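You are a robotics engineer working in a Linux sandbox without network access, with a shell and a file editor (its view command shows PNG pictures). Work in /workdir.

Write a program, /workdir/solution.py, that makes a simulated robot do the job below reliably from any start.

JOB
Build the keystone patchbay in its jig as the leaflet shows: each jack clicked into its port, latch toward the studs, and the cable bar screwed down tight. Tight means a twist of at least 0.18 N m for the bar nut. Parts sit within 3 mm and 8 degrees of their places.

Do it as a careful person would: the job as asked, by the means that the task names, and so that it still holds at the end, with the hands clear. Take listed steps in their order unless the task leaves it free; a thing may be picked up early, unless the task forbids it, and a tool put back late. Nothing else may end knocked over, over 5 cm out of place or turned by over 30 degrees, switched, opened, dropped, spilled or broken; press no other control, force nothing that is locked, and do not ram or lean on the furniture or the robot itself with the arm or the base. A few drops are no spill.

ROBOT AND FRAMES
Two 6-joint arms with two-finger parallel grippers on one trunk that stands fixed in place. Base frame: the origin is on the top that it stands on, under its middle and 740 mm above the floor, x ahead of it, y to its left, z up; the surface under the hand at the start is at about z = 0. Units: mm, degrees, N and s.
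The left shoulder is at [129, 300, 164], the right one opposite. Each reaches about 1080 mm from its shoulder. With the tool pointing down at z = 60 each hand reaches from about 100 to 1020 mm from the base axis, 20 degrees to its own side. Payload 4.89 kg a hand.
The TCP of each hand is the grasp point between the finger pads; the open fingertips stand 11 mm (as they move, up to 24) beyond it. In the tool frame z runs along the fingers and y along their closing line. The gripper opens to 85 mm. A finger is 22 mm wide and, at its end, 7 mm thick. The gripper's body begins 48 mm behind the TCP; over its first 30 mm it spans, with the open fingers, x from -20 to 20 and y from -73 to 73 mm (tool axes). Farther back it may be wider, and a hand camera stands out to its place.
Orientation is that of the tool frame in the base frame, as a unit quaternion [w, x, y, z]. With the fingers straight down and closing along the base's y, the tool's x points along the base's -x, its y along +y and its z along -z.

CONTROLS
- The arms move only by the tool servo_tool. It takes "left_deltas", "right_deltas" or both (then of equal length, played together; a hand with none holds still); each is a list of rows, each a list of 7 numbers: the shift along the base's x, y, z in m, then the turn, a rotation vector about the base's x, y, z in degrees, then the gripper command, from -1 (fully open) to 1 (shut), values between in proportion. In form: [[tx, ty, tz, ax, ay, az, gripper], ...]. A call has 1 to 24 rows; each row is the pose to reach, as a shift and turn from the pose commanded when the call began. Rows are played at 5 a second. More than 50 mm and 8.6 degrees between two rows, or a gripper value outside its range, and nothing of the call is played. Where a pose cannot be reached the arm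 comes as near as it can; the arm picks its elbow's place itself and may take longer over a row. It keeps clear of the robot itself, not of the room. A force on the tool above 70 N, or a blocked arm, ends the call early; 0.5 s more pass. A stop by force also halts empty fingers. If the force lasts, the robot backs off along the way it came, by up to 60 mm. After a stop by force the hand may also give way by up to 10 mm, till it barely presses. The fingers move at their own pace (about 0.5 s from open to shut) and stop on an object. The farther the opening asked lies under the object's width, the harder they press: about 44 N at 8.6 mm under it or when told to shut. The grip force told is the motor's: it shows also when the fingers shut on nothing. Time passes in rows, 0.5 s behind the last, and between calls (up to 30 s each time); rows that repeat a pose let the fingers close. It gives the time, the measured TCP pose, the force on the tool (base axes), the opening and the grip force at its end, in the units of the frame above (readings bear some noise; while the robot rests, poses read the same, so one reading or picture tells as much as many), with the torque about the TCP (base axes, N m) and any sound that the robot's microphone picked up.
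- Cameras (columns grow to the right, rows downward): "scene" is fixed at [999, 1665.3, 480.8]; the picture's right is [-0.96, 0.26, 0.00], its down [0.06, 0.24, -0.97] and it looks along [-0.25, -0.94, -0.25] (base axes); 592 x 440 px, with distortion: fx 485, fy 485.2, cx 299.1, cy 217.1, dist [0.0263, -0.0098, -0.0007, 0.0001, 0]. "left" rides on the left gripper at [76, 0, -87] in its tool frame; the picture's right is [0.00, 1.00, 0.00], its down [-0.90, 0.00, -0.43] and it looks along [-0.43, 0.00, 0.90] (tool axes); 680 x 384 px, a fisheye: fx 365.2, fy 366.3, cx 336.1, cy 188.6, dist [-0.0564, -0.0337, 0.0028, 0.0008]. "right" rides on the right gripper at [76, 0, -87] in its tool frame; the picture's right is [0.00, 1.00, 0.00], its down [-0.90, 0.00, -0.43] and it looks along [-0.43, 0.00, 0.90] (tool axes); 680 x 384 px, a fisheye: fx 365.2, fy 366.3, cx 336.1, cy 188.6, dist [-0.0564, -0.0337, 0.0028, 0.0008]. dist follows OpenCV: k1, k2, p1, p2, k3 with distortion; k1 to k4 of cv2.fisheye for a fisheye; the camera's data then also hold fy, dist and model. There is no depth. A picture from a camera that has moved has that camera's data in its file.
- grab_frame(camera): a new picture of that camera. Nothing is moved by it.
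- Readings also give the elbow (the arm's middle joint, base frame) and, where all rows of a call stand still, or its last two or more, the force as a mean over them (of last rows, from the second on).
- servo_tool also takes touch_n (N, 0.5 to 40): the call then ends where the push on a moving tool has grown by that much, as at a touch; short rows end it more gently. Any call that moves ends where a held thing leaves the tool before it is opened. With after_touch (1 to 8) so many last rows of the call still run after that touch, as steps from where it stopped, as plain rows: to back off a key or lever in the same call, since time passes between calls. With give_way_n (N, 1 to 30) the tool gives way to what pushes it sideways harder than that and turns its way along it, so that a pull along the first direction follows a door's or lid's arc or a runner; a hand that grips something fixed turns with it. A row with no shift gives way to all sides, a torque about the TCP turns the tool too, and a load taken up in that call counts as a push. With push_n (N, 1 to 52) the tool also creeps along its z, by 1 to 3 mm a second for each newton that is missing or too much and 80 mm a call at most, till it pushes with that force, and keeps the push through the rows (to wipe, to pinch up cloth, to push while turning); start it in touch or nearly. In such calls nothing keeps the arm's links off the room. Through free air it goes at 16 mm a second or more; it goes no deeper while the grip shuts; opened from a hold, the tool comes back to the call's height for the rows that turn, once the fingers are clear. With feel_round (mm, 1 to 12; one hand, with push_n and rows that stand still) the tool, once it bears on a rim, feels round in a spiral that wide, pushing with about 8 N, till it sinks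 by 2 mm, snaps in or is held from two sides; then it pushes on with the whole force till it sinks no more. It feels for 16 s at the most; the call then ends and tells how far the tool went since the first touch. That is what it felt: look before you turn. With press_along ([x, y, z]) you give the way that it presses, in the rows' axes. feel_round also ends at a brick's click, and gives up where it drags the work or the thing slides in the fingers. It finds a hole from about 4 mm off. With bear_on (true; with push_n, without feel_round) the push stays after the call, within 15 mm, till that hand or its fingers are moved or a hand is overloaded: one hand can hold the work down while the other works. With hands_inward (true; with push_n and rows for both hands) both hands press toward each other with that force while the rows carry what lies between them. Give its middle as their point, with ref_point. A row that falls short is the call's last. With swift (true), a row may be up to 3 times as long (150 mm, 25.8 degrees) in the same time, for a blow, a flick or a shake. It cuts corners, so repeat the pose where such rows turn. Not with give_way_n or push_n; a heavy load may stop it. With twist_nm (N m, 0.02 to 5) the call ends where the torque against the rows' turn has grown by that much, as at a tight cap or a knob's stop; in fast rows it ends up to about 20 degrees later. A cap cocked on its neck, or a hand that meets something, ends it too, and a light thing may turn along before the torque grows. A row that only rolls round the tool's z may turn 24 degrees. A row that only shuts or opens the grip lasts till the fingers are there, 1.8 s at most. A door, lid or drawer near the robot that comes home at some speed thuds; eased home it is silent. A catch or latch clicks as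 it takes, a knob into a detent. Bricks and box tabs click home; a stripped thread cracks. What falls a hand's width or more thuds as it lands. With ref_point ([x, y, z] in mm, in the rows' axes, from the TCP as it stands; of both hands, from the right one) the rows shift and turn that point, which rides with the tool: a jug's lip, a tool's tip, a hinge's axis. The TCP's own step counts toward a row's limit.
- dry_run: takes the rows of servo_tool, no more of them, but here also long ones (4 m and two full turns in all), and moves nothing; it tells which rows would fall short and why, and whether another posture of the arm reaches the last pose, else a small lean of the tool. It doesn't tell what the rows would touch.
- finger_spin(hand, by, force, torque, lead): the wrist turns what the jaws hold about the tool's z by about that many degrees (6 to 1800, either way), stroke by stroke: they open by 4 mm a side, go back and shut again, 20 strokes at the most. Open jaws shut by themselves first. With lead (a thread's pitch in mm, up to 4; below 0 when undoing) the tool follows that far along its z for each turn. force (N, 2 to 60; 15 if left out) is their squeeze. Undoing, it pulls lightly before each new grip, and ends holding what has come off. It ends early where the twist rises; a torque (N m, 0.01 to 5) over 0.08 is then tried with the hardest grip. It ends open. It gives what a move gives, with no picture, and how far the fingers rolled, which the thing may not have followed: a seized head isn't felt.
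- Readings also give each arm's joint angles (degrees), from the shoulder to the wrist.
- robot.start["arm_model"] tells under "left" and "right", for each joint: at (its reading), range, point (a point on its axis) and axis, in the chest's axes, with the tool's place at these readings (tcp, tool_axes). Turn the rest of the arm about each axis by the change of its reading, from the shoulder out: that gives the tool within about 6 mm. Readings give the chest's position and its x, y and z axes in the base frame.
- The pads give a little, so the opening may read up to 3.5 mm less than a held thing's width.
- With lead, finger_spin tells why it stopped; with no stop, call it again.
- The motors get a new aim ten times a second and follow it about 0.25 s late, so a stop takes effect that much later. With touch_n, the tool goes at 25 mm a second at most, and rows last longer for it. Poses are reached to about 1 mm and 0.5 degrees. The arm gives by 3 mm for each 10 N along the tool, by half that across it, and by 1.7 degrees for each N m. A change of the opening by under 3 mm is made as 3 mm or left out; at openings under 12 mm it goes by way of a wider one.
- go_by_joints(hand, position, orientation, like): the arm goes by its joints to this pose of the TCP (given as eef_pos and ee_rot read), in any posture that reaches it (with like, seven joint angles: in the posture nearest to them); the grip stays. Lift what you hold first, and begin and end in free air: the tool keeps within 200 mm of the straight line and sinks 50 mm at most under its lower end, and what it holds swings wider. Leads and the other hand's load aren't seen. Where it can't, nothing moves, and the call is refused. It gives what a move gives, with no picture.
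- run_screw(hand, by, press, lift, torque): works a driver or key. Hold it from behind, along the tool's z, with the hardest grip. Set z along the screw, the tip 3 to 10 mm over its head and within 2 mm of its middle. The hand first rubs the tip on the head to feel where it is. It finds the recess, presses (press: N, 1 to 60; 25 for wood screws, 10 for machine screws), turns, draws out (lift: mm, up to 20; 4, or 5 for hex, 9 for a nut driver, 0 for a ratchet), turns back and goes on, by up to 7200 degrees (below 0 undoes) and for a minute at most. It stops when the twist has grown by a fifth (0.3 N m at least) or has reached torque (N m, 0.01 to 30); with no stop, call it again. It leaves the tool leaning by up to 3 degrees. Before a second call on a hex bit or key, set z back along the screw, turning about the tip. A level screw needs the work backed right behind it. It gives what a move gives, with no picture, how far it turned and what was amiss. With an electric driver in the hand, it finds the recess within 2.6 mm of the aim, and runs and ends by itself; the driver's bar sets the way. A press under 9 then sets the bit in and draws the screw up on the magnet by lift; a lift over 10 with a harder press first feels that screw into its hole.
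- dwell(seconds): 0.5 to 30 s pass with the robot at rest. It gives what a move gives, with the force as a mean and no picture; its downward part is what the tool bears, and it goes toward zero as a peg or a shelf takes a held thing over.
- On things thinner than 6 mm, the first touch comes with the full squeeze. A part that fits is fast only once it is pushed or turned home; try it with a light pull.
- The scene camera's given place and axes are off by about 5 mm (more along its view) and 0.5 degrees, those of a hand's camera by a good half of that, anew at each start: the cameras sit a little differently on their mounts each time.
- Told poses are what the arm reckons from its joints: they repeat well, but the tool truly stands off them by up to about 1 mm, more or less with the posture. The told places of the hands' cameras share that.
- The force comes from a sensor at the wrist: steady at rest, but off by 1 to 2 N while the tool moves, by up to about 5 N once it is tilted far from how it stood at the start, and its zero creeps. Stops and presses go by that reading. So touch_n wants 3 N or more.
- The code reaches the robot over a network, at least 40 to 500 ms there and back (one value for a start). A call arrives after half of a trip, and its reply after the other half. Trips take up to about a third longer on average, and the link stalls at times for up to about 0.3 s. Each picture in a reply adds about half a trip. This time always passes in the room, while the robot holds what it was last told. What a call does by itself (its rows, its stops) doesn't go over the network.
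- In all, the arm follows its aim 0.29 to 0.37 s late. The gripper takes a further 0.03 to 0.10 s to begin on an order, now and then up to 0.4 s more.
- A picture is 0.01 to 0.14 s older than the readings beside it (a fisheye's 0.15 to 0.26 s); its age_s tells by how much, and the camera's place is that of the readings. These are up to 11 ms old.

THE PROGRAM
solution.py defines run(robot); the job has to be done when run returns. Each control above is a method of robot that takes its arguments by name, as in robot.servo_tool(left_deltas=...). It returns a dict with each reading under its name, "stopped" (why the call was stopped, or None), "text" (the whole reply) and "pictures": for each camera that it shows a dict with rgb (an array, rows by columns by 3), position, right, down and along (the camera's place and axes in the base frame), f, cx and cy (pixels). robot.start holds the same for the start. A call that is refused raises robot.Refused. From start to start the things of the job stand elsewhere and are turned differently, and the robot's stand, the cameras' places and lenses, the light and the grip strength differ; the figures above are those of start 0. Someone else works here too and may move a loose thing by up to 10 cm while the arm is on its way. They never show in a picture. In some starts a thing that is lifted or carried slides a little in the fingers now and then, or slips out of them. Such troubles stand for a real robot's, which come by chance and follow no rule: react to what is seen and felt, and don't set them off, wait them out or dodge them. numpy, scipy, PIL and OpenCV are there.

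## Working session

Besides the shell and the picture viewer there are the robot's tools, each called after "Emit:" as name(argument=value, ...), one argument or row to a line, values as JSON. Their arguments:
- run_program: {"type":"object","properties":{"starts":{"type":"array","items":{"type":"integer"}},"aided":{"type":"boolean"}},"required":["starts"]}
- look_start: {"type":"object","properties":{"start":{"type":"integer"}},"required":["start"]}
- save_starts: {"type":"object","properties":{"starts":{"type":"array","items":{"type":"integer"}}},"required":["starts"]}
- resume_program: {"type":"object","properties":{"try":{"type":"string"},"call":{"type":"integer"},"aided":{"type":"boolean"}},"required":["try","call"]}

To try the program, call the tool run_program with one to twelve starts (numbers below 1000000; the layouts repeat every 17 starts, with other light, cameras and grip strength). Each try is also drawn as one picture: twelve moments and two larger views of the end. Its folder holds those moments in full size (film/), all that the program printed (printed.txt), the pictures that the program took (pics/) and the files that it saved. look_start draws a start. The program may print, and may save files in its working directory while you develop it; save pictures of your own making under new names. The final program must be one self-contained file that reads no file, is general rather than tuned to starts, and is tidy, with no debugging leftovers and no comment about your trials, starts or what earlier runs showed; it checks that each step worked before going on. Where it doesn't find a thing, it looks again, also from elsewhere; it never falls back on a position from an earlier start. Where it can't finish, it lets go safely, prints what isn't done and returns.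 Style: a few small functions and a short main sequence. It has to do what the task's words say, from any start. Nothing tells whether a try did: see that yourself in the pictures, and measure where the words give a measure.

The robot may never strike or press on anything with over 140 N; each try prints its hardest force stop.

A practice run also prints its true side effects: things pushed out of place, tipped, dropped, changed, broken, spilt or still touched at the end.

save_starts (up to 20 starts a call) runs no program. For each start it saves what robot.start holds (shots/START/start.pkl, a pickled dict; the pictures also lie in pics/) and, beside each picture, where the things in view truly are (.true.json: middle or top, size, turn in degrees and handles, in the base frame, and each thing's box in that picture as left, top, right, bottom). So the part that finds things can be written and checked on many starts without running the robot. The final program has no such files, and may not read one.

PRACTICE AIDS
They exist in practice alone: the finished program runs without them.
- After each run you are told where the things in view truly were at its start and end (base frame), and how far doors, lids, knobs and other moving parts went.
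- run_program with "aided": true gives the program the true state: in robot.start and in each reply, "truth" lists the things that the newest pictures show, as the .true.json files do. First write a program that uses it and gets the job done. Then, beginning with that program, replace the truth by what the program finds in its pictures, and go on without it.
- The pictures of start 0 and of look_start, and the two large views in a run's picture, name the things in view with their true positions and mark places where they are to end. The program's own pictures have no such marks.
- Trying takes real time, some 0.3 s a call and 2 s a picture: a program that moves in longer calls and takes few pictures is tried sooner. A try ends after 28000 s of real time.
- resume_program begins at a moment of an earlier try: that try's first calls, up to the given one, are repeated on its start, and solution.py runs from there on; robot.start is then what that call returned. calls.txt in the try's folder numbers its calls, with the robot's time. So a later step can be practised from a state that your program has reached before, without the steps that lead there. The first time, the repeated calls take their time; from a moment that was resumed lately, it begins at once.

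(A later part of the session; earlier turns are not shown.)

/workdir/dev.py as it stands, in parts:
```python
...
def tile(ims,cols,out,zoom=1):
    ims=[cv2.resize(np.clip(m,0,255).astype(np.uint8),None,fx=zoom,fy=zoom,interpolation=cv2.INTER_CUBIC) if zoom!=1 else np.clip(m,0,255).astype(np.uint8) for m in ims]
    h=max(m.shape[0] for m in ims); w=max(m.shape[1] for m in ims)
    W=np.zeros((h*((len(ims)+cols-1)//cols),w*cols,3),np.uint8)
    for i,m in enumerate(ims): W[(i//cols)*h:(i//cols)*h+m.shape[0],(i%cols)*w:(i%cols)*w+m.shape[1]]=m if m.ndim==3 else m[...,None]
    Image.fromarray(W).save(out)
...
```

```bash
cd /workdir; cat ex3.py; echo ------; cat ex4.py; echo ------; cat ex5.py; echo -----; cat ex6.py; echo -----; cat ex7.py; echo ----; ls runs runs/003*; ls shots/0 shots/0/pics
```

```text
def run(robot):
    L,R=arms(robot); P=shift(298.1,375.8,0)@turn(Z,-134.7)
    L.mount_error=nudged(np.eye(4),np.array([-.57,.9,.6,-.35,.17,-.45]))
    R.move(shift(0,0,370-R.pose[2,3])@R.pose); jgo(R,PARK['right'])
    spot=carry(P,[-90,72,0])
    for op in (25,60):
        g=pointing((spot[0],spot[1],8+fingertip(op)+8),45); jgo(L,shift(0,0,70)@g,op); L.move(g); say(L,'above',g)
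        L.servo(line(g,shift(0,0,-14)@g,1),touch_n=3); say(L,'touch'); print(L.reply['text'] if op==25 else '')
        L.read(robot.dwell(seconds=.5)); say(L,'dwell')
        for i in range(2):
            L.servo([shift(0,0,-2)@L.pose]*3); say(L,'press')
        L.move(g); say(L,'back',g);L.move(shift(0,0,70)@g)
    J=shift(358.7,564.37,16.3)@turn(Z,-27.5)@turn(Y,90)@turn(Z,180)
    for flip in (0,1):
        G=grasp(60,flip,18.5,0.5); g=J@G; print(g, L.solve(g))
        if g[2,0]<0: break
    print('lowest',(placed(hand_balls(40),g)@[0,0,1,-1]).min())
    jgo(L,shift(0,0,100)@g,42); L.move(shift(0,0,50)@g); s=keep(L.shoot(),'a0'); print(fitjack(J,[s],[.1,.1,1e3,1e3,1e3,.1]))
    L.move(shift(0,0,15)@g); L.servo(line(L.pose,g,3),touch_n=4); say(L,'down',g)
    L.servo([g]*4,0); say(L,'closed',g); s=keep(L.shoot(),'a1')
    L.move(shift(0,0,70)@g); say(L,'up'); s=keep(L.shoot(),'a2')
    Jh,m=fitjack(L.pose@inverse(G),[s]); print(m); showhand(L,Jh,'held'); print(inverse(G))
    H=inverse(L.pose)@Jh
    best=None
    for yaw in range(0,360,15):
        S=shift(spot[0],spot[1],8)@turn(Z,yaw); t=S@inverse(H); q=L.solve(t)
        if q is None: continue
        room=Room([(P,[(-127,-27,0),(127,27,62)]),(P,[(-300,240,0),(300,400,265)]),(P,[(-120,111,0),(120,145,25)])])
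        c=L.clearances(q,room,R.skeleton(R.joints)[1]); print(yaw,q,c,t[:3,2])
        sc=min(c[0]-20,c[1],15)-abs(q-L.joints).max()/30
        if best is None or sc>best[0]: best=(sc,t,S)
    _,t,S=best
    jgo(L,shift(0,0,100)@L.pose); jgo(L,shift(0,0,120)@t); L.move(shift(0,0,30)@t); s=keep(L.shoot(),'a3'); Jh,m=fitjack(L.pose@H,[s]); showhand(L,Jh,'held')
    L.move(shift(0,0,6)@t); L.servo(line(L.pose,shift(0,0,-4)@t,1),touch_n=3); say(L,'set',t)
    L.servo([L.pose]*4,42); say(L,'open'); L.move(shift(0,0,60)@t); s=keep(L.shoot(),'a4'); print(S); print(fitjack(S,[s]))
    pickle.dump(S,open('S.pkl','wb'))
------
def run(robot):
    L,R=arms(robot); P=shift(298.1,375.8,0)@turn(Z,-134.7)
    L.mount_error=nudged(np.eye(4),np.array([-.57,.9,.6,-.35,.17,-.45])); L.opening=42
    S=shift(412.9,391.4,8)@turn(Z,24)
    port=P@shift(*PORTS[1],PANEL_TOP)
    L.move(shift(0,0,100)@L.aim)
    for flip in (0,1):
        G=grasp(0,flip,17); print(L.solve(S@G),L.solve(port@G))
    G=grasp(0,1,17)
    g=S@G; jgo(L,shift(0,0,120)@S@grasp(0,0,17)); jgo(L,shift(0,0,45)@g); s=keep(L.shoot(),'b0'); S,m=fitjack(S,[s],[.1,.1,1e4,1e4,1e4,.1]); print(S,m); g=S@G
    L.move(shift(0,0,30)@g); L.servo(line(L.aim,g,3),touch_n=4); say(L,'down',g)
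    L.servo([L.aim]*4,0); say(L,'closed',g); s=keep(L.shoot(),'b1'); H0=inverse(L.pose)@S
    showhand(L,S,'expected'); Jh,m=fitjack(S,[s],[.1,.1,1e4,.1,.1,.1]); showhand(L,Jh,'held'); H=inverse(L.pose)@Jh
    L.move(shift(0,0,50)@L.aim); t=port@inverse(H)
    jgo(L,shift(0,0,55)@t); L.move(shift(0,0,25)@t); say(L,'hover',shift(0,0,25)@t); s=keep(L.shoot(),'b2')
    Jh,m=fitjack(L.pose@H,[s]); showhand(L,Jh,'held')
    P2,m=refit(PANEL,P,[s],[*PORTS[1]+(20,0),16],(100,80),[.1,.1,1e6,1e7,1e7,.1],[(JACK,L.pose@H),([box(-300,300,-100,200,0,8)],P)]); print(step_between(P,P2))
    port=P2@shift(*PORTS[1],PANEL_TOP); t=port@inverse(H)
    L.move(shift(0,0,3)@t,pace=10); say(L,'near',shift(0,0,3)@t); L.move(shift(0,0,3)@t); say(L,'near',shift(0,0,3)@t); keep(L.shoot(),'b3')
    L.servo(line(L.aim,shift(0,0,-12)@t,1),touch_n=4); say(L,'touch',t); keep(L.shoot(),'b4')
    for i in range(8):
        L.servo([shift(0,0,-1)@L.aim,shift(0,0,-2)@L.aim,shift(0,0,-2)@L.aim]); say(L,'press',t); print(L.reply['text'].split('\n')[20:])
        if L.force[2]>42: break
    keep(L.shoot(),'b5')
    L.servo([shift(0,0,.3*L.force[2])@L.aim]*2); say(L,'unload',t)
    L.servo([shift(0,0,2)@L.aim]*3); say(L,'pull',t)
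    L.servo([shift(0,0,-2)@L.aim]*3); say(L,'back',t)
    L.servo([L.aim]*4,36); L.move(shift(0,0,50)@L.aim); s=keep(L.shoot(),'b6'); print(inverse(P2)@fitjack(port@shift(0,0,-8),[s])[0])
------
FLAT=[.1,.1,1e6,1e7,1e7,1e7]
def run(robot):
    L,R=arms(robot); P=shift(298.7,376.5,0)@turn(Z,-134.8)
    L.mount_error=nudged(np.eye(4),np.array([-.57,.9,.6,-.35,.17,-.45])); L.opening=36
    L.move(shift(0,0,60)@L.aim)
    for k,(xy,stud) in enumerate([((469,469),0),((534,310),1)]):
        S=shift(*xy,8); g=pointing((*xy,8+34-14+fingertip(14)),45)
        jgo(L,shift(0,0,90)@g,34); L.move(shift(0,0,40)@g); s=keep(L.shoot(),f's{k}0'); S,m=refit(SPACER,S,[s],[0,0,22],(40,50),FLAT); print(S[:3,3],m)
        g[:2,3]=S[:2,3]; L.move(shift(0,0,18)@g); L.servo(line(L.aim,g,3),touch_n=4); say(L,'down',g)
        L.servo([L.aim]*4,0); say(L,'closed',g); s=keep(L.shoot(),f's{k}1'); S2,m=refit(SPACER,S,[s],[0,0,28],(40,40),FLAT); print(S2[:3,3]-S[:3,3]); H=inverse(L.pose)@S2; print(H[:3,3])
        L.move(shift(0,0,80)@L.aim)
        def target(): 
            t=pointing((0,0,0),45); return shift(*(carry(P,[*STUDS[stud],STUD_TOP])-(t@H)[:3,3]))@t
        t=target(); jgo(L,shift(0,0,20)@t); s=keep(L.shoot(),f's{k}2')
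        P2,m=refit(PANEL,P,[s],[*STUDS[stud]*(.9,0),20],(100,90),[.1,.1,1e6,1e7,1e7,100],[(SPACER,L.pose@H),([box(-300,300,-100,200,0,8)],P)]); print(step_between(P,P2)); P=P2; t=target()
        L.move(shift(0,0,3)@t); say(L,'near',shift(0,0,3)@t); keep(L.shoot(),f's{k}3')
        L.servo(line(L.aim,shift(0,0,-49)@t,2.5),touch_n=4); say(L,'touch',t)
        if L.pose[2,3]>t[2,3]-40:
            L.servo([L.aim]*3,push_n=10,feel_round=3); say(L,'feel',t); print(L.reply['text'].split('\n')[20:])
            L.servo(line(L.aim,shift(*L.aim[:2,3]-t[:2,3],-49)@t,2.5),touch_n=6); say(L,'touch',t)
        L.servo([L.aim]*4,30); L.move(shift(0,0,70)@L.aim); keep(L.shoot(),f's{k}4')
    B=P@shift(0,130,20); g=pointing(carry(B,[0,0,-4+fingertip(18)]),45)
    jgo(L,shift(0,0,120)@g,36); s=keep(L.shoot(),'r0')
    B,m=refit(BAR,B,[s],[40,0,5],(170,170),[.1,.1,1e6,1e7,1e7,.1],its=(1,1,1,1,2,2,2,2)); print(inverse(P)@B)
    G=shift(0,0,-4+fingertip(18))@turn(Z,180)@turn(Y,180); g=B@G
    L.move(shift(0,0,18)@g); L.servo(line(L.aim,g,3),touch_n=4); say(L,'down',g)
    L.servo([L.aim]*4,0); say(L,'closed',g); s=keep(L.shoot(),'r1')
    B2,m=refit(BAR,B,[s],[60,0,5],(60,140),[.1,.1,1e6,1e7,1e7,.1],its=(1,1,1,2,2,2,2)); print(step_between(B,B2)); H=inverse(L.pose)@B2
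    L.move(shift(0,0,80)@L.aim); say(L,'up'); s=keep(L.shoot(),'r2')
    B3,m=refit(BAR,L.pose@H,[s],[60,0,5],(60,140),[.1,.1,1e6,.1,.1,.1],its=(1,1,1,2,2,2,2)); print(step_between(L.pose@H,B3))
    t=P@shift(0,STUDS[0][1],STUD_TOP)@inverse(H)
    print(L.solve(t), L.rehearse(line(L.aim,shift(0,0,20)@t)+[t,shift(0,0,-12)@t]))
    pickle.dump((P,H),open('PH.pkl','wb')); print(repr(P),repr(H))
    L.move(shift(0,0,20)@t); keep(L.shoot(),'r3');  L.move(shift(0,0,3)@t); say(L,'near',shift(0,0,3)@t); keep(L.shoot(),'r4')
    L.servo(line(L.aim,shift(0,0,-15)@t,1),touch_n=4); say(L,'touch',t); keep(L.shoot(),'r5')
-----
FLAT=[.1,.1,1e6,1e7,1e7,1e7]
def run(robot):
    L,R=arms(robot); P=shift(298.1,376.5,0)@turn(Z,-134.8)
    L.mount_error=nudged(np.eye(4),np.array([-.57,.9,.6,-.35,.17,-.45])); L.opening=0
    L.servo([L.aim]*4,36); L.move(shift(0,0,70)@L.aim); keep(L.shoot(),'n0')
    xy=(294,158); stud=1
    S=shift(*xy,8); g=pointing((*xy,8+4+fingertip(26)),45)
    jgo(L,shift(0,0,110)@g,46); L.move(shift(0,0,40)@g); s=keep(L.shoot(),'n1'); S,m=refit(NUT,S,[s],[0,0,8],(50,50),FLAT); print(S[:3,3],m)
    g[:2,3]=S[:2,3]; L.move(shift(0,0,18)@g); L.servo(line(L.aim,g,3),touch_n=4); say(L,'down',g)
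    L.servo([L.aim]*4,0); say(L,'closed',g); s=keep(L.shoot(),'n2'); S2,m=refit(NUT,S,[s],[0,0,8],(50,50),FLAT); print(S2[:3,3]-S[:3,3]); H=inverse(L.pose)@S2; print(H[:3,3])
    L.move(shift(0,0,90)@L.aim)
    def target(): 
        t=pointing((0,0,0),45); return shift(*(carry(P,[*STUDS[stud],STUD_TOP])-(t@H)[:3,3]))@t
    t=target(); jgo(L,shift(0,0,30)@t); s=keep(L.shoot(),'n3')
    P2,m=refit(PANEL,P,[s],[*STUDS[stud]*(.9,0),20],(100,90),[.1,.1,1e6,1e7,1e7,100],[(NUT,L.pose@H),(BAR,P@shift(0,13.9,51)),([box(-300,300,-100,200,0,8)],P)]); print(step_between(P,P2)); P=P2; t=target()
    L.move(shift(0,0,3)@t); say(L,'near',shift(0,0,3)@t); keep(L.shoot(),'n4')
    L.servo(line(L.aim,shift(0,0,-8)@t,1),touch_n=4); say(L,'touch',t)
    L.servo([L.aim]*3,push_n=6); say(L,'push',t); keep(L.shoot(),'n5')
    for i in range(8):
        r=robot.finger_spin(hand='left',by=360,force=20,torque=0.3,lead=0.8); L.read(r); L.aim=L.pose; say(L,'spin',t); print(r['text'].split('\n')[20:],[k for k in r if not k.startswith(('left_','right_'))]); 
        s=keep(L.shoot(),f'm{i}'); print([x for x in robot.grab_frame(camera='left').get('truth',[]) if 'nut' in x['name']])
        if i>=3: break
-----
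def nut(robot): return [(x['centre'],x['yaw']) for x in robot.grab_frame(camera='left').get('truth',[]) if 'nut' in x['name']][0]
def run(robot):
    L,R=arms(robot); t0=time.time(); L.opening=0
    home=L.pose@turn(Z,-60); L.aim=shift(0,0,-.3*L.force[2])@L.pose; W=60; total=0; cur=W
    for i in range(16):
        h=home@shift(0,0,total/360)
        L.servo([h@turn(Z,cur)]*2+[h@turn(Z,a) for a in np.linspace(cur,-W,7)[1:]],36); cur=-W
        L.servo([L.aim]*2,21)
        st=L.servo([h@shift(0,0,(a+W)/360)@turn(Z,a) for a in np.linspace(-W,W,7)[1:]],twist_nm=.2); say(L,'stroke'); cur=step_between(np.eye(4),inverse(home)@L.pose)[5]; total+=cur+W
        print(total,round(time.time()-t0))
    print(nut(robot)); done=0
    for i in range(4):
        h=home@shift(0,0,total/360)
        L.servo([L.aim]*2+[h@turn(Z,a) for a in np.linspace(cur,-W,7)[1:]],36); cur=-W
        L.servo([L.aim]*2,0)
        while cur<W:
            step=12 if not done else 5
            cur+=step; total+=step
            L.servo([home@shift(0,0,total/360)@turn(Z,cur)]*4); a=L.reply['left_wrist_torque']; hd=[l for l in L.reply['text'].split('\n') if 'heard' in l]
            print(round(total),a,L.force,L.gap,hd,nut(robot) if done or abs(a[2])>.15 else '')
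            if a[2]>.15: done+=1
            if done>18 or hd: return
----
runs:
002_start0
003_start0
004_start8
005_start0
006_start0
007_start0
008_start0
009_start0
010_start0
011_start0
012_start0
013_start0
014_start0
015_start0
016_start0
017_start0

runs/003_start0:
calls.txt
film
film.png
pics
printed.txt
solution.py
v00.pkl
v01.pkl
v02.pkl
v03.pkl
v04.pkl
v05.pkl
v06.pkl
v07.pkl
v08.pkl
v09.pkl
v10.pkl
v11.pkl
v12.pkl
v13.pkl
v14.pkl
v15.pkl
v16.pkl
v17.pkl
v18.pkl
v19.pkl
v20.pkl
v21.pkl
v22.pkl
v23.pkl
v24.pkl
v25.pkl
v26.pkl
v27.pkl
v28.pkl
v29.pkl
v30.pkl
v31.pkl
v32.pkl
shots/0:
pics
start.pkl

shots/0/pics:
000_left.json
000_left.png
000_left.true.json
000_right.json
000_right.png
000_right.true.json
000_scene.json
000_scene.png
000_scene.true.json
```

```bash
cd /workdir; cat lay.py; head -c 7000 layouts.txt; cat ex2.py
```

```text
import pickle,json,numpy as np,sys
for s in map(int,sys.argv[1:]):
    st=pickle.load(open(f'shots/{s}/start.pkl','rb'))
    T={}
    for c in ['scene','left','right']:
        for t in json.load(open(f'shots/{s}/pics/000_{c}.true.json'))['things']:
            T[(t['name'],tuple(t['centre']))]=t
    print('== start',s, st['left_eef_pos'],st['right_eef_pos'], st['pictures']['scene']['position'], st['arm_model']['left']['point'][0], st['arm_model']['right']['point'][0], st['left_ee_rot'])
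    b=[t for t in T.values() if 'cable bar' in t['name']][0]
    a=np.radians(b['yaw']); R=np.array([[np.cos(a),np.sin(a)],[-np.sin(a),np.cos(a)]])
    for k,t in sorted(T.items()):
        if 'yaw' not in t: continue
        l=R@(np.array(t['centre'][:2])-b['centre'][:2])
        print('  ',t['name'][-7:].ljust(7),[int(x) for x in t['centre']],'loc',l.round(0).astype(int),'yaw',int(t['yaw']),'tilt',t['tilt'],end=';')
    print()
== start 0 [385.7, 452.4, 280.2] [383.7, 59.0, 281.6] [ 999.  1665.3  480.8]
   bar nut            [61.0, 75.0, 8.0] loc [381. -25.] yaw -117.0 rel 18.0 tilt 0 [26.0, 26.0, 15.0]
   bar nut            [293.0, 158.0, 16.0] loc [158.  81.] yaw -115.0 rel 20.0 tilt 0 [26.0, 26.0, 15.0]
   cable bar          [390.0, 284.0, 23.0] loc [ 1. 60.] yaw -135.0 rel 0.0 tilt 0 [240.0, 18.0, 5.0]
   keystone panel     [298.0, 376.0, 35.0] loc [  1. -70.] yaw -135.0 rel 0.0 tilt 0 [254.0, 54.0, 54.0]
   panel jack         [120.0, 207.0, 18.0] loc [246. -76.] yaw -83.0 rel 52.0 tilt 90 
   panel jack         [163.0, 263.0, 17.0] loc [176. -86.] yaw -110.0 rel 25.0 tilt 90 
   panel jack         [219.0, 56.0, 17.0] loc [283. 100.] yaw 55.0 rel -170.0 tilt 90 
   panel jack         [372.0, 555.0, 17.0] loc [-178. -144.] yaw -169.0 rel -34.0 tilt 90 
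   panel jack         [488.0, 252.0, 17.0] loc [-46. 152.] yaw 98.0 rel -127.0 tilt 90 
   panel jack         [499.0, 678.0, 9.0] loc [-355. -141.] yaw 4.0 rel 139.0 tilt 90 
   panel jack         [529.0, 639.0, 13.0] loc [-349.  -93.] yaw 45.0 rel -180.0 tilt 109 
   panel jack         [583.0, 533.0, 17.0] loc [-312.   21.] yaw -146.0 rel -11.0 tilt 90 
   patchbay kit board [348.0, 327.0, 10.0] loc [0. 0.] yaw -135.0 rel 0.0 tilt 0 [680.0, 340.0, 20.0]
   patchbay leaflet   [535.0, 99.0, 133.0] loc [ 29. 293.] yaw -136.0 rel -1.0 tilt 0 [420.0, 193.0, 265.0]
   spacer tube        [469.0, 469.0, 25.0] loc [-186.  -15.] yaw -79.0 rel 56.0 tilt 0 [14.0, 14.0, 34.0]
   spacer tube        [534.0, 310.0, 25.0] loc [-120.  144.] yaw -91.0 rel 44.0 tilt 0 [14.0, 14.0, 34.0]
== start 1 [421.4, 496.3, 320.0] [474.4, 22.7, 289.7] [1101.6 1978.   750.4]
   bar nut            [223.0, 210.0, 16.0] loc [171.  -6.] yaw 148.0 rel -77.0 tilt 0 [26.0, 26.0, 15.0]
   bar nut            [366.0, 148.0, 16.0] loc [114. 139.] yaw 156.0 rel -69.0 tilt 0 [26.0, 26.0, 15.0]
   cable bar          [390.0, 284.0, 23.0] loc [ 1. 60.] yaw -135.0 rel 0.0 tilt 0 [240.0, 18.0, 5.0]
   keystone panel     [298.0, 376.0, 35.0] loc [  1. -70.] yaw -135.0 rel 0.0 tilt 0 [254.0, 54.0, 54.0]
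   panel jack         [37.0, 90.0, 9.0] loc [387. -52.] yaw 56.0 rel -169.0 tilt 90 
   panel jack         [103.0, 272.0, 17.0] loc [ 212. -134.] yaw -12.0 rel 123.0 tilt 90 
   panel jack         [170.0, 102.0, 17.0] loc [285.  33.] yaw -10.0 rel 125.0 tilt 90 
   panel jack         [226.0, 45.0, 17.0] loc [286. 113.] yaw -169.0 rel -34.0 tilt 90 
   panel jack         [397.0, 522.0, 17.0] loc [-173. -103.] yaw 61.0 rel -164.0 tilt 90 
   panel jack         [456.0, 505.0, 17.0] loc [-202.  -49.] yaw 54.0 rel -171.0 tilt 90 
   panel jack         [485.0, 465.0, 17.0] loc [-194.   -1.] yaw 92.0 rel -133.0 tilt 90 
   panel jack         [619.0, 479.0, 17.0] loc [-299.   84.] yaw 107.0 rel -118.0 tilt 90 
   patchbay kit board [348.0, 327.0, 10.0] loc [0. 0.] yaw -135.0 rel 0.0 tilt 0 [680.0, 340.0, 20.0]
   patchbay leaflet   [539.0, 112.0, 133.0] loc [ 17. 287.] yaw -135.0 rel 0.0 tilt 0 [420.0, 193.0, 265.0]
   spacer tube        [544.0, 359.0, 25.0] loc [-161.  116.] yaw -26.0 rel 109.0 tilt 0 [14.0, 14.0, 34.0]
   spacer tube        [630.0, 632.0, 17.0] loc [-415.  -16.] yaw -116.0 rel 19.0 tilt 0 [14.0, 14.0, 34.0]
== start 2 [145.6, 790.1, 324.7] [468.9, 74.5, 264.4] [-724.1 -224.4  505.1]
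   bar nut            [235.0, 402.0, 16.0] loc [  27. -133.] yaw 130.0 rel -95.0 tilt 0 [26.0, 26.0, 15.0]
   bar nut            [432.0, 418.0, 16.0] loc [-124.   -5.] yaw 132.0 rel -93.0 tilt 0 [26.0, 26.0, 15.0]
   cable bar          [390.0, 284.0, 23.0] loc [ 1. 60.] yaw -135.0 rel 0.0 tilt 0 [240.0, 18.0, 5.0]
   keystone panel     [298.0, 376.0, 35.0] loc [  1. -70.] yaw -135.0 rel 0.0 tilt 0 [254.0, 54.0, 54.0]
   panel jack         [87.0, 95.0, 13.0] loc [349. -21.] yaw -135.0 rel 0.0 tilt 108 
   panel jack         [173.0, 228.0, 17.0] loc [194. -54.] yaw -108.0 rel 27.0 tilt 90 
   panel jack         [246.0, 82.0, 17.0] loc [245. 101.] yaw -21.0 rel 114.0 tilt 90 
   panel jack         [461.0, 468.0, 17.0] loc [-180.  -20.] yaw 69.0 rel -156.0 tilt 90 
   panel jack         [465.0, 225.0, 17.0] loc [-11. 155.] yaw 156.0 rel -69.0 tilt 90 
   panel jack         [471.0, 533.0, 17.0] loc [-233.  -59.] yaw -152.0 rel -17.0 tilt 90 
   panel jack         [524.0, 627.0, 17.0] loc [-337.  -88.] yaw 49.0 rel -176.0 tilt 90 
   panel jack         [544.0, 351.0, 17.0] loc [-156.  122.] yaw -107.0 rel 28.0 tilt 90 
   patchbay kit board [348.0, 327.0, 10.0] loc [0. 0.] yaw -135.0 rel 0.0 tilt 0 [680.0, 340.0, 20.0]
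   patchbay leaflet   [550.0, 113.0, 133.0] loc [  8. 294.] yaw -136.0 rel -1.0 tilt 0 [420.0, 193.0, 265.0]
   spacer tube        [522.0, 520.0, 25.0] loc [-260.  -13.] yaw 176.0 rel -49.0 tilt 0 [14.0, 14.0, 34.0]
   spacer tube        [530.0, 471.0, 25.0] loc [-231.   27.] yaw 16.0 rel 151.0 tilt 0 [14.0, 14.0, 34.0]
== start 3 [513.6, 572.7, 268.8] [474.3, 17.8, 326.5] [ 686.5 1640.3  461.7]
def run(robot):
    L,R=arms(robot); P=shift(298.2,376.2,0)@turn(Z,-135)
    R.move(shift(0,0,370-R.pose[2,3])@R.pose); jgo(R,PARK['right'])
    k=0
    for x,yaw,lean,d in [(-40,0,0,260),(-40,-90,0,240),(-40,90,-10,240),(-40,180,-15,240),(-60,135,-20,200),(-60,-45,10,200),(-80,45,10,190),(-80,-135,-20,200)]:
        if jgo(L,viewing(carry(P,[x,0,16]),yaw,lean,d)): keep(L.shoot(),f'c{k}'); k+=1
    J=np.array([372,555,17.]); k=0
    for yaw,lean,d in [(-120,-25,170),(-120,15,150),(-28,20,150),(62,20,150),(152,20,150),(152,-25,160),(-75,15,150),(17,15,150)]:
        if jgo(L,viewing(J,yaw,lean,d)): keep(L.shoot(),f'j{k}'); k+=1
    spot=carry(P,[-160,70,0])
    for op in (25,50,85):
        g=pointing((spot[0],spot[1],8+fingertip(op)+8),0); jgo(L,shift(0,0,50)@g,op); L.move(g); say(L,'above',g)
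        L.servo(line(g,shift(0,0,-14)@g,1),touch_n=3); say(L,'touch'); print(L.reply['text'] if op==25 else '')
        L.read(robot.dwell(seconds=.5)); say(L,'dwell')
        for i in range(2):
            L.servo([shift(0,0,-2)@L.pose]*3); say(L,'press')
        L.move(g); say(L,'back',g);L.move(shift(0,0,50)@g)
    print(L.reply.keys())
```

View /workdir/start0/pics/000_scene.png

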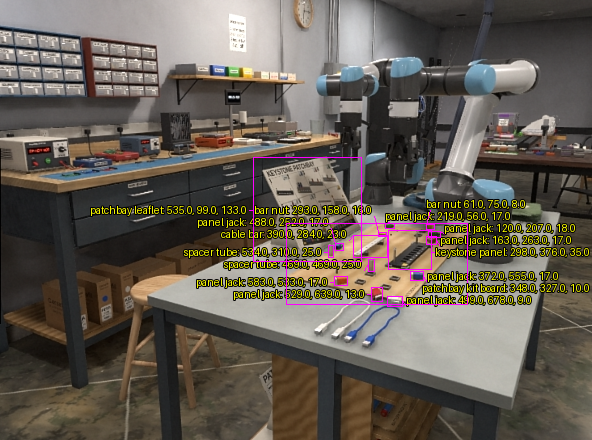

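```bash
cd /workdir; cat t_v.py; cat cam.py | head -40; cat runs/003_start0/printed.txt | head -50; tail -30 runs/003_start0/solution.py; ls runs/002_start0/pics runs/003_start0/pics | head -60
```

```text
from dev import *
import sys
fs=sys.argv[2:]
tile([pickle.load(open(f,'rb'))['lens']['rgb'] for f in fs],int(sys.argv[1]),'v/a.png')
import numpy as np, json
from PIL import Image
def load(f):
    d=json.load(open(f.replace('.png','.json'))); d={k:(np.array(v) if isinstance(v,list) else v) for k,v in d.items()}
    d['rgb']=np.array(Image.open(f).convert('RGB')); return d
def project(c,P):
    P=np.asarray(P,float)-c['position']; x=P@c['right']; y=P@c['down']; z=P@c['along']
    k=c['dist']
    if c['model']=='fisheye':
        r=np.hypot(x,y); t=np.arctan2(r,z); t2=t*t
        td=t*(1+t2*(k[0]+t2*(k[1]+t2*(k[2]+t2*k[3])))); s=td/np.maximum(r,1e-9)
        return np.stack([c['cx']+c['f']*x*s,c['cy']+c['fy']*y*s],-1)
    x=x/z;y=y/z;r2=x*x+y*y;s=1+r2*(k[0]+r2*(k[1]+r2*k[4]))
    return np.stack([c['cx']+c['f']*(x*s+2*k[2]*x*y+k[3]*(r2+2*x*x)),c['cy']+c['fy']*(y*s+k[2]*(r2+2*y*y)+2*k[3]*x*y)],-1)
def ortho(c,O,ex,ey,w,h,res):
    import cv2
    u=(np.arange(int(w/res))+.5)*res-w/2; v=(np.arange(int(h/res))+.5)*res-h/2
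    P=np.asarray(O,float)+u[None,:,None]*np.asarray(ex)-v[:,None,None]*np.asarray(ey)
    uv=project(c,P).astype(np.float32)
    return cv2.remap(c['rgb'],uv[...,0],uv[...,1],cv2.INTER_CUBIC)
right t 1.5 want [383.7  59.  361.6] got [384.0, 59.1, 361.5] F [-0.4, -0.2, -0.3] gap 85.2 0.0 [42.5, 9.6, 0.0, 77.4, 87.1, 90.0, 42.5] None
right t 4.2 want [ 400. -250.  360.] got [399.9, -249.9, 359.5] F [-0.1, 0.2, 0.1] gap 85.2 0.1 [5.9, -18.5, 0.0, 103.5, 85.0, 89.9, 5.9] None
{'stopped': None, 'text': "left hand would fall short: row 1 (row 1: the arm would meet the robot's body; short by 231.0 mm and 0.0 degrees; no clear posture reaches the last pose from here; it does with the tool turned by [11.0, 11.0, 0.0] degrees about the base axes)", 'left hand would fall short': "row 1 (row 1: the arm would meet the robot's body; short by 231.0 mm and 0.0 degrees; no clear posture reaches the last pose from here; it does with the tool turned by [11.0, 11.0, 0.0] degrees about the base axes)", 'truth': [{'name': 'spacer tube', 'centre': [469.0, 469.0, 25.0], 'size': [14.0, 14.0, 34.0], 'yaw': -79.0, 'tilt': 0, 'foot_top_z': [8.0, 42.0]}, {'name': 'spacer tube', 'centre': [534.0, 310.0, 25.0], 'size': [14.0, 14.0, 34.0], 'yaw': -91.0, 'tilt': 0, 'foot_top_z': [8.0, 42.0]}, {'name': 'cable bar', 'centre': [390.0, 284.0, 23.0], 'size': [240.0, 18.0, 5.0], 'yaw': -135.0, 'tilt': 0, 'foot_top_z': [20.0, 25.0]}, {'name': 'panel jack', 'centre': [372.0, 555.0, 17.0], 'size': [17.0, 25.0, 32.0], 'yaw': -169.0, 'tilt': 90, 'foot_top_z': [8.0, 25.0]}, {'name': 'panel jack', 'centre': [488.0, 252.0, 17.0], 'size': [17.0, 25.0, 32.0], 'yaw': 98.0, 'tilt': 90, 'foot_top_z': [8.0, 25.0]}, {'name': 'panel jack', 'centre': [583.0, 533.0, 17.0], 'size': [17.0, 25.0, 32.0], 'yaw': -146.0, 'tilt': 90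, 'foot_top_z': [8.0, 25.0]}, {'name': 'panel jack', 'centre': [219.0, 56.0, 17.0], 'size': [17.0, 25.0, 32.0], 'yaw': 55.0, 'tilt': 90, 'foot_top_z': [8.0, 25.0]}, {'name': 'panel jack', 'centre': [499.0, 678.0, 9.0], 'size': [17.0, 25.0, 32.0], 'yaw': 4.0, 'tilt': 90, 'foot_top_z': [0.0, 17.0]}, {'name': 'panel jack', 'centre': [529.0, 639.0, 13.0], 'size': [17.0, 25.0, 32.0], 'yaw': 45.0, 'tilt': 109, 'foot_top_z': [-3.0, 29.0]}, {'name': 'panel jack', 'centre': [163.0, 263.0, 17.0], 'size': [17.0, 25.0, 32.0], 'yaw': -110.0, 'tilt': 90, 'foot_top_z': [8.0, 25.0]}, {'name': 'panel jack', 'centre': [120.0, 207.0, 18.0], 'size': [17.0, 25.0, 32.0], 'yaw': -83.0, 'tilt': 90, 'foot_top_z': [8.0, 27.0]}, {'name': 'bar nut', 'centre': [293.0, 158.0, 16.0], 'size': [26.0, 26.0, 15.0], 'yaw': -115.0, 'tilt': 0, 'foot_top_z': [8.0, 23.0]}, {'name': 'bar nut', 'centre': [61.0, 75.0, 8.0], 'size': [26.0, 26.0, 15.0], 'yaw': -117.0, 'tilt': 0, 'foot_top_z': [0.0, 15.0]}, {'name': 'keystone panel', 'centre': [298.0, 376.0, 35.0], 'size': [254.0, 54.0, 54.0], 'yaw': -135.0, 'tilt': 0, 'foot_top_z': [8.0, 62.0]}, {'name': 'patchbay kit board', 'centre': [348.0, 327.0, 10.0], 'size': [680.0, 340.0, 20.0], 'yaw': -135.0, 'tilt': 0, 'foot_top_z': [0.0, 20.0]}, {'name': 'patchbay leaflet', 'centre': [535.0, 99.0, 133.0], 'size': [420.0, 193.0, 265.0], 'yaw': -136.0, 'tilt': 0, 'foot_top_z': [0.0, 265.0]}], 'pictures': {}}
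{'stopped': None, 'text': "left hand would fall short: row 3 (row 3: the arm would meet the robot's body; short by 81.0 mm and 0.0 degrees; no clear posture reaches the last pose from here; it does with the tool turned by [-21.0, 21.0, 0.0] degrees about the base axes)", 'left hand would fall short': "row 3 (row 3: the arm would meet the robot's body; short by 81.0 mm and 0.0 degrees; no clear posture reaches the last pose from here; it does with the tool turned by [-21.0, 21.0, 0.0] degrees about the base axes)", 'truth': [{'name': 'spacer tube', 'centre': [469.0, 469.0, 25.0], 'size': [14.0, 14.0, 34.0], 'yaw': -79.0, 'tilt': 0, 'foot_top_z': [8.0, 42.0]}, {'name': 'spacer tube', 'centre': [534.0, 310.0, 25.0], 'size': [14.0, 14.0, 34.0], 'yaw': -91.0, 'tilt': 0, 'foot_top_z': [8.0, 42.0]}, {'name': 'cable bar', 'centre': [390.0, 284.0, 23.0], 'size': [240.0, 18.0, 5.0], 'yaw': -135.0, 'tilt': 0, 'foot_top_z': [20.0, 25.0]}, {'name': 'panel jack', 'centre': [372.0, 555.0, 17.0], 'size': [17.0, 25.0, 32.0], 'yaw': -169.0, 'tilt': 90, 'foot_top_z': [8.0, 25.0]}, {'name': 'panel jack', 'centre': [488.0, 252.0, 17.0], 'size': [17.0, 25.0, 32.0], 'yaw': 98.0, 'tilt': 90, 'foot_top_z': [8.0, 25.0]}, {'name': 'panel jack', 'centre': [583.0, 533.0, 17.0], 'size': [17.0, 25.0, 32.0], 'yaw': -146.0, 'tilt': 90, 'foot_top_z': [8.0, 25.0]}, {'name': 'panel jack', 'centre': [219.0, 56.0, 17.0], 'size': [17.0, 25.0, 32.0], 'yaw': 55.0, 'tilt': 90, 'foot_top_z': [8.0, 25.0]}, {'name': 'panel jack', 'centre': [499.0, 678.0, 9.0], 'size': [17.0, 25.0, 32.0], 'yaw': 4.0, 'tilt': 90, 'foot_top_z': [0.0, 17.0]}, {'name': 'panel jack', 'centre': [529.0, 639.0, 13.0], 'size': [17.0, 25.0, 32.0], 'yaw': 45.0, 'tilt': 109, 'foot_top_z': [-3.0, 29.0]}, {'name': 'panel jack', 'centre': [163.0,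 263.0, 17.0], 'size': [17.0, 25.0, 32.0], 'yaw': -110.0, 'tilt': 90, 'foot_top_z': [8.0, 25.0]}, {'name': 'panel jack', 'centre': [120.0, 207.0, 18.0], 'size': [17.0, 25.0, 32.0], 'yaw': -83.0, 'tilt': 90, 'foot_top_z': [8.0, 27.0]}, {'name': 'bar nut', 'centre': [293.0, 158.0, 16.0], 'size': [26.0, 26.0, 15.0], 'yaw': -115.0, 'tilt': 0, 'foot_top_z': [8.0, 23.0]}, {'name': 'bar nut', 'centre': [61.0, 75.0, 8.0], 'size': [26.0, 26.0, 15.0], 'yaw': -117.0, 'tilt': 0, 'foot_top_z': [0.0, 15.0]}, {'name': 'keystone panel', 'centre': [298.0, 376.0, 35.0], 'size': [254.0, 54.0, 54.0], 'yaw': -135.0, 'tilt': 0, 'foot_top_z': [8.0, 62.0]}, {'name': 'patchbay kit board', 'centre': [348.0, 327.0, 10.0], 'size': [680.0, 340.0, 20.0], 'yaw': -135.0, 'tilt': 0, 'foot_top_z': [0.0, 20.0]}, {'name': 'patchbay leaflet', 'centre': [535.0, 99.0, 133.0], 'size': [420.0, 193.0, 265.0], 'yaw': -136.0, 'tilt': 0, 'foot_top_z': [0.0, 265.0]}], 'pictures': {}}
{'stopped': None, 'text': 'every row is in reach', 'every row is in reach': '', 'truth': [{'name': 'spacer tube', 'centre': [469.0, 469.0, 25.0], 'size': [14.0, 14.0, 34.0], 'yaw': -79.0, 'tilt': 0, 'foot_top_z': [8.0, 42.0]}, {'name': 'spacer tube', 'centre': [534.0, 310.0, 25.0], 'size': [14.0, 14.0, 34.0], 'yaw': -91.0, 'tilt': 0, 'foot_top_z': [8.0, 42.0]}, {'name': 'cable bar', 'centre': [390.0, 284.0, 23.0], 'size': [240.0, 18.0, 5.0], 'yaw': -135.0, 'tilt': 0, 'foot_top_z': [20.0, 25.0]}, {'name': 'panel jack', 'centre': [372.0, 555.0, 17.0], 'size': [17.0, 25.0, 32.0], 'yaw': -169.0, 'tilt': 90, 'foot_top_z': [8.0, 25.0]}, {'name': 'panel jack', 'centre': [488.0, 252.0, 17.0], 'size': [17.0, 25.0, 32.0], 'yaw': 98.0, 'tilt': 90, 'foot_top_z': [8.0, 25.0]}, {'name': 'panel jack', 'centre': [583.0, 533.0, 17.0], 'size': [17.0, 25.0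, 32.0], 'yaw': -146.0, 'tilt': 90, 'foot_top_z': [8.0, 25.0]}, {'name': 'panel jack', 'centre': [219.0, 56.0, 17.0], 'size': [17.0, 25.0, 32.0], 'yaw': 55.0, 'tilt': 90, 'foot_top_z': [8.0, 25.0]}, {'name': 'panel jack', 'centre': [499.0, 678.0, 9.0], 'size': [17.0, 25.0, 32.0], 'yaw': 4.0, 'tilt': 90, 'foot_top_z': [0.0, 17.0]}, {'name': 'panel jack', 'centre': [529.0, 639.0, 13.0], 'size': [17.0, 25.0, 32.0], 'yaw': 45.0, 'tilt': 109, 'foot_top_z': [-3.0, 29.0]}, {'name': 'panel jack', 'centre': [163.0, 263.0, 17.0], 'size': [17.0, 25.0, 32.0], 'yaw': -110.0, 'tilt': 90, 'foot_top_z': [8.0, 25.0]}, {'name': 'panel jack', 'centre': [120.0, 207.0, 18.0], 'size': [17.0, 25.0, 32.0], 'yaw': -83.0, 'tilt': 90, 'foot_top_z': [8.0, 27.0]}, {'name': 'bar nut', 'centre': [293.0, 158.0, 16.0], 'size': [26.0, 26.0, 15.0], 'yaw': -115.0, 'tilt': 0, 'foot_top_z': [8.0, 23.0]}, {'name': 'bar nut', 'centre': [61.0, 75.0, 8.0], 'size': [26.0, 26.0, 15.0], 'yaw': -117.0, 'tilt': 0, 'foot_top_z': [0.0, 15.0]}, {'name': 'keystone panel', 'centre': [298.0, 376.0, 35.0], 'size': [254.0, 54.0, 54.0], 'yaw': -135.0, 'tilt': 0, 'foot_top_z': [8.0, 62.0]}, {'name': 'patchbay kit board', 'centre': [348.0, 327.0, 10.0], 'size': [680.0, 340.0, 20.0], 'yaw': -135.0, 'tilt': 0, 'foot_top_z': [0.0, 20.0]}, {'name': 'patchbay leaflet', 'centre': [535.0, 99.0, 133.0], 'size': [420.0, 193.0, 265.0], 'yaw': -136.0, 'tilt': 0, 'foot_top_z': [0.0, 265.0]}], 'pictures': {}}
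left t 7.8 want [372.  585.9  62. ] got [371.6, 585.8, 61.8] F [1.0, -0.4, 0.6] gap 85.2 0.0 [-59.6, 1.6, 0.0, 131.9, 111.6, 77.8, 27.9] None
left t 10.2 want [372.  553.8  62. ] got [372.0, 553.7, 62.1] F [-0.8, 0.9, 0.2] gap 85.2 0.1 [-34.2, -5.5, 0.0, 149.7, 155.8, 106.6, 54.0] None
left t 13.0 want [393.8 576.8  62. ] got [394.2, 577.1, 62.4] F [0.9, -1.0, 1.0] gap 85.2 0.1 [-46.2, 8.5, 0.0, 123.1, 106.6, 90.3, -1.1] None
left t 15.4 want [371.1 554.1  62. ] got [371.0, 553.6, 62.1] F [0.1, 0.8, 0.1] gap 85.2 0.0 [-47.1, -11.7, 0.0, 157.8, 166.3, 89.4, -1.8] None
left t 18.2 want [402.9 555.   62. ] got [402.4, 554.8, 62.1] F [0.9, -0.5, 1.7] gap 85.2 0.0 [-33.7, 8.6, 0.0, 124.2, 111.7, 103.4, -31.2] None
left t 20.5 want [370.8 555.   62. ] got [370.4, 555.5, 62.0] F [0.7, 1.2, -1.0] gap 85.2 0.0 [-61.3, -17.0, 0.0, 156.6, 149.5, 72.4, -59.6] None
left t 23.3 want [393.8 533.2  62. ] got [393.4, 533.6, 62.0] F [-0.4, 1.1, 0.6] gap 85.2 0.1 [-24.9, 3.3, 0.0, 134.7, 128.8, 113.4, -68.1] None
left t 25.6 want [371.1 555.9  62. ] got [370.5, 556.0, 62.4] F [0.6, -0.1, 0.1] gap 85.2 0.1 [-62.7, -11.6, 0.0, 147.1, 129.3, 70.9, -108.6] None
left t 28.4 want [372.  524.1  62. ] got [371.6, 523.8, 62.6] F [-0.1, 2.1, 0.2] gap 85.2 0.0 [-25.7, -4.7, 0.0, 150.8, 157.4, 112.5, -117.7] None
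left t 30.8 want [372.  556.2  62. ] got [371.5, 556.1, 62.8] F [0.9, 0.3, 0.4] gap 85.2 0.1 [-55.7, -3.3, 0.0, 136.7, 116.7, 78.8, -147.3] None
left t 33.1 want [350.2 533.2  62. ] got [353.3, 537.4, 62.5] F [0.4, 1.4, 0.2] gap 85.2 0.0 [-47.6, -17.7, 0.0, 159.3, 159.6, 89.1, -174.8] None
left t 35.5 want [372.9 555.9  62. ] got [375.9, 559.7, 62.3] F [1.2, -0.6, 1.0] gap 85.2 0.1 [-46.4, 6.7, 0.0, 125.4, 105.0, 90.4, -173.6] None
left t 37.1 want [372.9 555.9 142. ] got [376.3, 558.9, 142.4] F [1.4, -0.6, 0.7] gap 85.2 0.2 [-46.3, -0.7, 0.0, 119.0, 91.2, 90.3, -173.5] None
left t 39.4 want [561.2 511.2  62. ] got [564.8, 514.9, 62.0] F [-0.3, 0.8, 0.5] gap 85.2 0.0 [-22.5, 13.9, 0.0, 129.0, 159.3, 96.8, -150.8] None
left t 41.7 want [583.9 533.9  62. ] got [586.6, 537.3, 62.5] F [1.3, -0.2, 0.9] gap 85.2 0.0 [-30.1, 28.6, 0.0, 94.7, 97.1, 83.3, -159.0] None
left t 44.5 want [583.  502.1  62. ] got [586.1, 506.1, 62.2] F [0.1, 1.4, 0.5] gap 85.2 0.1 [-15.9, 18.8, 0.0, 117.5, 141.8, 107.4, -99.4] None
left t 46.9 want [583.  534.2  62. ] got [586.4, 538.1, 62.6] F [1.1, -0.3, -0.2] gap 85.2 0.0 [-36.9, 22.2, 0.0, 107.5, 112.6, 68.7, -122.7] None
left t 49.7 want [604.8 511.2  62. ] got [608.0, 515.1, 62.2] F [0.1, 0.2, 0.7] gap 85.2 0.1 [-16.8, 24.9, 0.0, 103.3, 119.9, 105.9, -53.1] None
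left t 52.0 want [582.1 533.9  62. ] got [585.5, 538.0, 62.2] F [0.1, -0.1, 0.0] gap 85.2 0.0 [-39.5, 16.0, 0.0, 123.8, 142.5, 63.2, -76.4] None
left t 54.8 want [613.9 533.   62. ] got [617.2, 536.1, 62.5] F [0.2, -0.1, 1.2] gap 85.2 0.1 [-22.4, 28.8, 0.0, 94.5, 106.7, 97.0, -13.8] None
left t 57.3 want [581.8 533.   62. ] got [584.8, 536.6, 62.2] F [0.4, 0.8, 0.6] gap 85.2 0.2 [-33.8, 15.5, 0.0, 133.3, 172.0, 75.4, -23.2] None
left t 60.1 want [604.8 554.8  62. ] got [608.0, 558.5, 62.5] F [0.6, -0.5, 1.1] gap 85.2 0.1 [-29.8, 27.5, 0.0, 96.4, 106.4, 85.8, 22.2] None
left t 62.5 want [582.1 532.1  62. ] got [585.1, 536.0, 61.8] F [0.1, 0.8, 0.4] gap 85.2 0.1 [-22.3, 18.0, 0.0, 130.1, 173.1, 100.1, 28.1] None
left t 65.3 want [583.  563.9  62. ] got [586.0, 568.2, 62.5] F [1.2, -0.5, 0.1] gap 85.2 0.0 [-36.6, 21.2, 0.0, 108.2, 118.5, 75.6, 59.6] None
left t 67.7 want [583.  531.8  62. ] got [585.9, 535.0, 62.2] F [-1.1, 1.5, 0.3] gap 85.2 0.1 [-15.3, 21.1, 0.0, 117.8, 146.2, 116.0, 80.6] None
left t 69.2 want [583.  531.8 142. ] got [585.9, 535.5, 142.4] F [-0.1, 1.1, 0.4] gap 85.2 0.2 [-15.3, 13.0, 0.0, 113.5, 133.9, 116.0, 80.6] None
left t 72.6 want [291.4 159.6  62. ] got [372.1, 263.2, 83.7] F [0.2, 0.2, 0.4] gap 85.2 0.0 [1.8, -14.4, 0.0, 159.5, 172.0, 86.9, 1.1] None
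left t 75.0 want [314.8 136.2  62. ] got [395.8, 239.3, 83.9] F [-0.4, 0.8, 0.2] gap 85.2 0.0 [22.5, 6.5, 0.0, 125.4, 116.9, 113.1, 17.8] None
left t 78.2 want [293.  176.4  62.3] got [374.0, 279.3, 84.3] F [1.4, -0.9, -0.1] gap 85.2 0.1 [-32.5, -23.9, 0.0, 157.6, 127.3, 50.6, -78.9] None
left t 79.7 want [293.  176.4 142.3] got [374.0, 279.3, 163.8] F [1.1, -0.8, -0.5] gap 85.2 0.0 [-32.5, -36.7, 0.0, 148.2, 105.1, 50.7, -78.9] None
left t 83.6 want [399.6 446.7  62. ] got [480.3, 549.9, 83.9] F [-0.1, 0.2, 0.8] gap 85.2 0.1 [-22.3, 13.5, 0.0, 116.5, 115.0, 112.9, 18.1] None
left t 86.5 want [350.7 428.7  77.5] got [431.4, 531.6, 99.3] F [-0.4, 0.7, 0.2] gap 85.2 0.1 [-21.5, -1.8, 0.0, 145.2, 162.4, 114.9, 63.6] None
left t 90.3 want [369.2 447.2  86.5] got [443.5, 545.0, 105.1] F [1.2, -1.1, 1.6] gap 85.2 0.1 [-29.4, 18.1, 0.0, 105.2, 85.7, 103.1, 175.6] None
left t 91.2 want [370.  448.   86.9] got [442.3, 546.0, 105.1] F [1.4, -0.6, 1.1] gap 85.2 0.0 [-29.8, 17.8, 0.0, 105.5, 86.1, 102.8, 175.4] None
left t 92.3 want [227.3 293.8  64.5] got [440.0, 544.8, 105.2] F [0.7, -0.1, 1.6] gap 85.2 0.0 [-30.0, 17.2, 0.0, 106.2, 86.6, 102.4, 175.3] None
left t 93.9 want [227.3 293.8 144.5] got [440.1, 544.8, 184.9] F [1.0, -0.7, 1.3] gap 85.2 0.1 [-30.0, 12.1, 0.0, 99.7, 75.0, 102.4, 175.3] None
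left t 96.6 want [100.5 100.5 303.4] got [312.5, 351.9, 343.2] F [0.7, 0.1, 1.1] gap 85.2 0.0 [-0.3, -9.6, 0.0, 99.0, 50.4, 105.5, 158.0] None
left t 98.5 want [176.6 176.6 298.3] got [389.0, 427.3, 338.3] F [1.3, 0.0, 2.5] gap 85.2 0.1 [-14.8, 9.8, 0.0, 85.0, 37.8, 103.6, 134.1] None
    return Rot.from_euler('z',yaw,degrees=True).as_matrix()@Rot.from_euler('y',-tilt,degrees=True).as_matrix()@R0
CAM=np.array([76,0,-87.]); AL=np.array([-.43,0,.903])
ex=np.array([-.7071,-.7071,0]); ey=np.array([.7071,-.7071,0]); ez=np.array([0,0,1.])
def run(robot):
    L=Arm(robot,'left'); Rr=Arm(robot,'right')
    Rr.move(Rr.p+[0,0,80]); Rr.move([400,-250,360])
    r=robot.dry_run(left_deltas=[[-0.33,-0.22,-0.25,0,0,0,-1]]); print(r)
    r=robot.dry_run(left_deltas=[[-0.33,-0.22,0,0,0,0,-1],[-0.33,-0.32,0,0,0,0,-1],[-0.38,-0.45,-0.2,0,0,0,-1]]); print(r)
    r=robot.dry_run(left_deltas=[[0.1,0,0,0,0,0,-1]]); print(r)
    k=0
    def look(T,yaw,tilt,dist):
        nonlocal k
        R=down(yaw,tilt); cam=np.array(T)-R@AL*dist; p=cam-R@CAM
        if p[2]<62: cam=cam+(62-p[2])*(-R@AL)/(-R@AL)[2]; p=cam-R@CAM
        L.move(p,R); L.snap(f'v{k:02d}'); k+=1
    J=[372,555,17]
    for yaw in (90,45,0,-45,-90,-135):
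        look(J,yaw,-25,120); look(J,yaw,20,120)
    L.move(L.p+[0,0,80])
    J=[583,533,17]
    for yaw in (-135,-90,-45,0,45,90):
        look(J,yaw,-25,120); look(J,yaw,20,120)
    L.move(L.p+[0,0,80])
    look([293,158,16],-45,20,130);look([293,158,16],-45,-25,130);look([293,158,16],-90,35,150)
    L.move(L.p+[0,0,80])
    P=np.array([298,376,16])
    look(P-ex*100,0,-25,150);look(P-ex*100,45,25,170);look(P-ex*40,-135,35,200); look(P+ex*100,-90,0,150)
    L.move(L.p+[0,0,80])
    look([0,0,50],-135,10,400)
    look([0,0,150],-135,40,400)
runs/002_start0/pics:
000_left.json
000_left.png
000_right.json
000_right.png
000_scene.json
000_scene.png
006_left.json
006_left.png
009_left.json
009_left.png
013_left.json
013_left.png
016_left.json
016_left.png
020_left.json
020_left.png
023_left.json
023_left.png
027_left.json
027_left.png
030_left.json
030_left.png
034_left.json
034_left.png
037_left.json
037_left.png
041_left.json
041_left.png
044_left.json
044_left.png
048_left.json
048_left.png

runs/003_start0/pics:
000_left.json
000_left.png
000_right.json
000_right.png
000_scene.json
000_scene.png
008_left.json
008_left.png
010_left.json
010_left.png
013_left.json
013_left.png
015_left.json
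015_left.png
018_left.json
018_left.png
020_left.json
020_left.png
023_left.json
023_left.png
025_left.json
025_left.png
028_left.json
028_left.png
030_left.json
```

```bash
cd /workdir; python3 - <<'E'
from dev import *
ims=[np.array(Image.open(f'shots/{s}/pics/000_{c}.png').convert('RGB')) for s in (0,1,2,3) for c in ('left','right')]
tile(ims,2,'v/a.png',.75)
E
```

```text
(no output)
```

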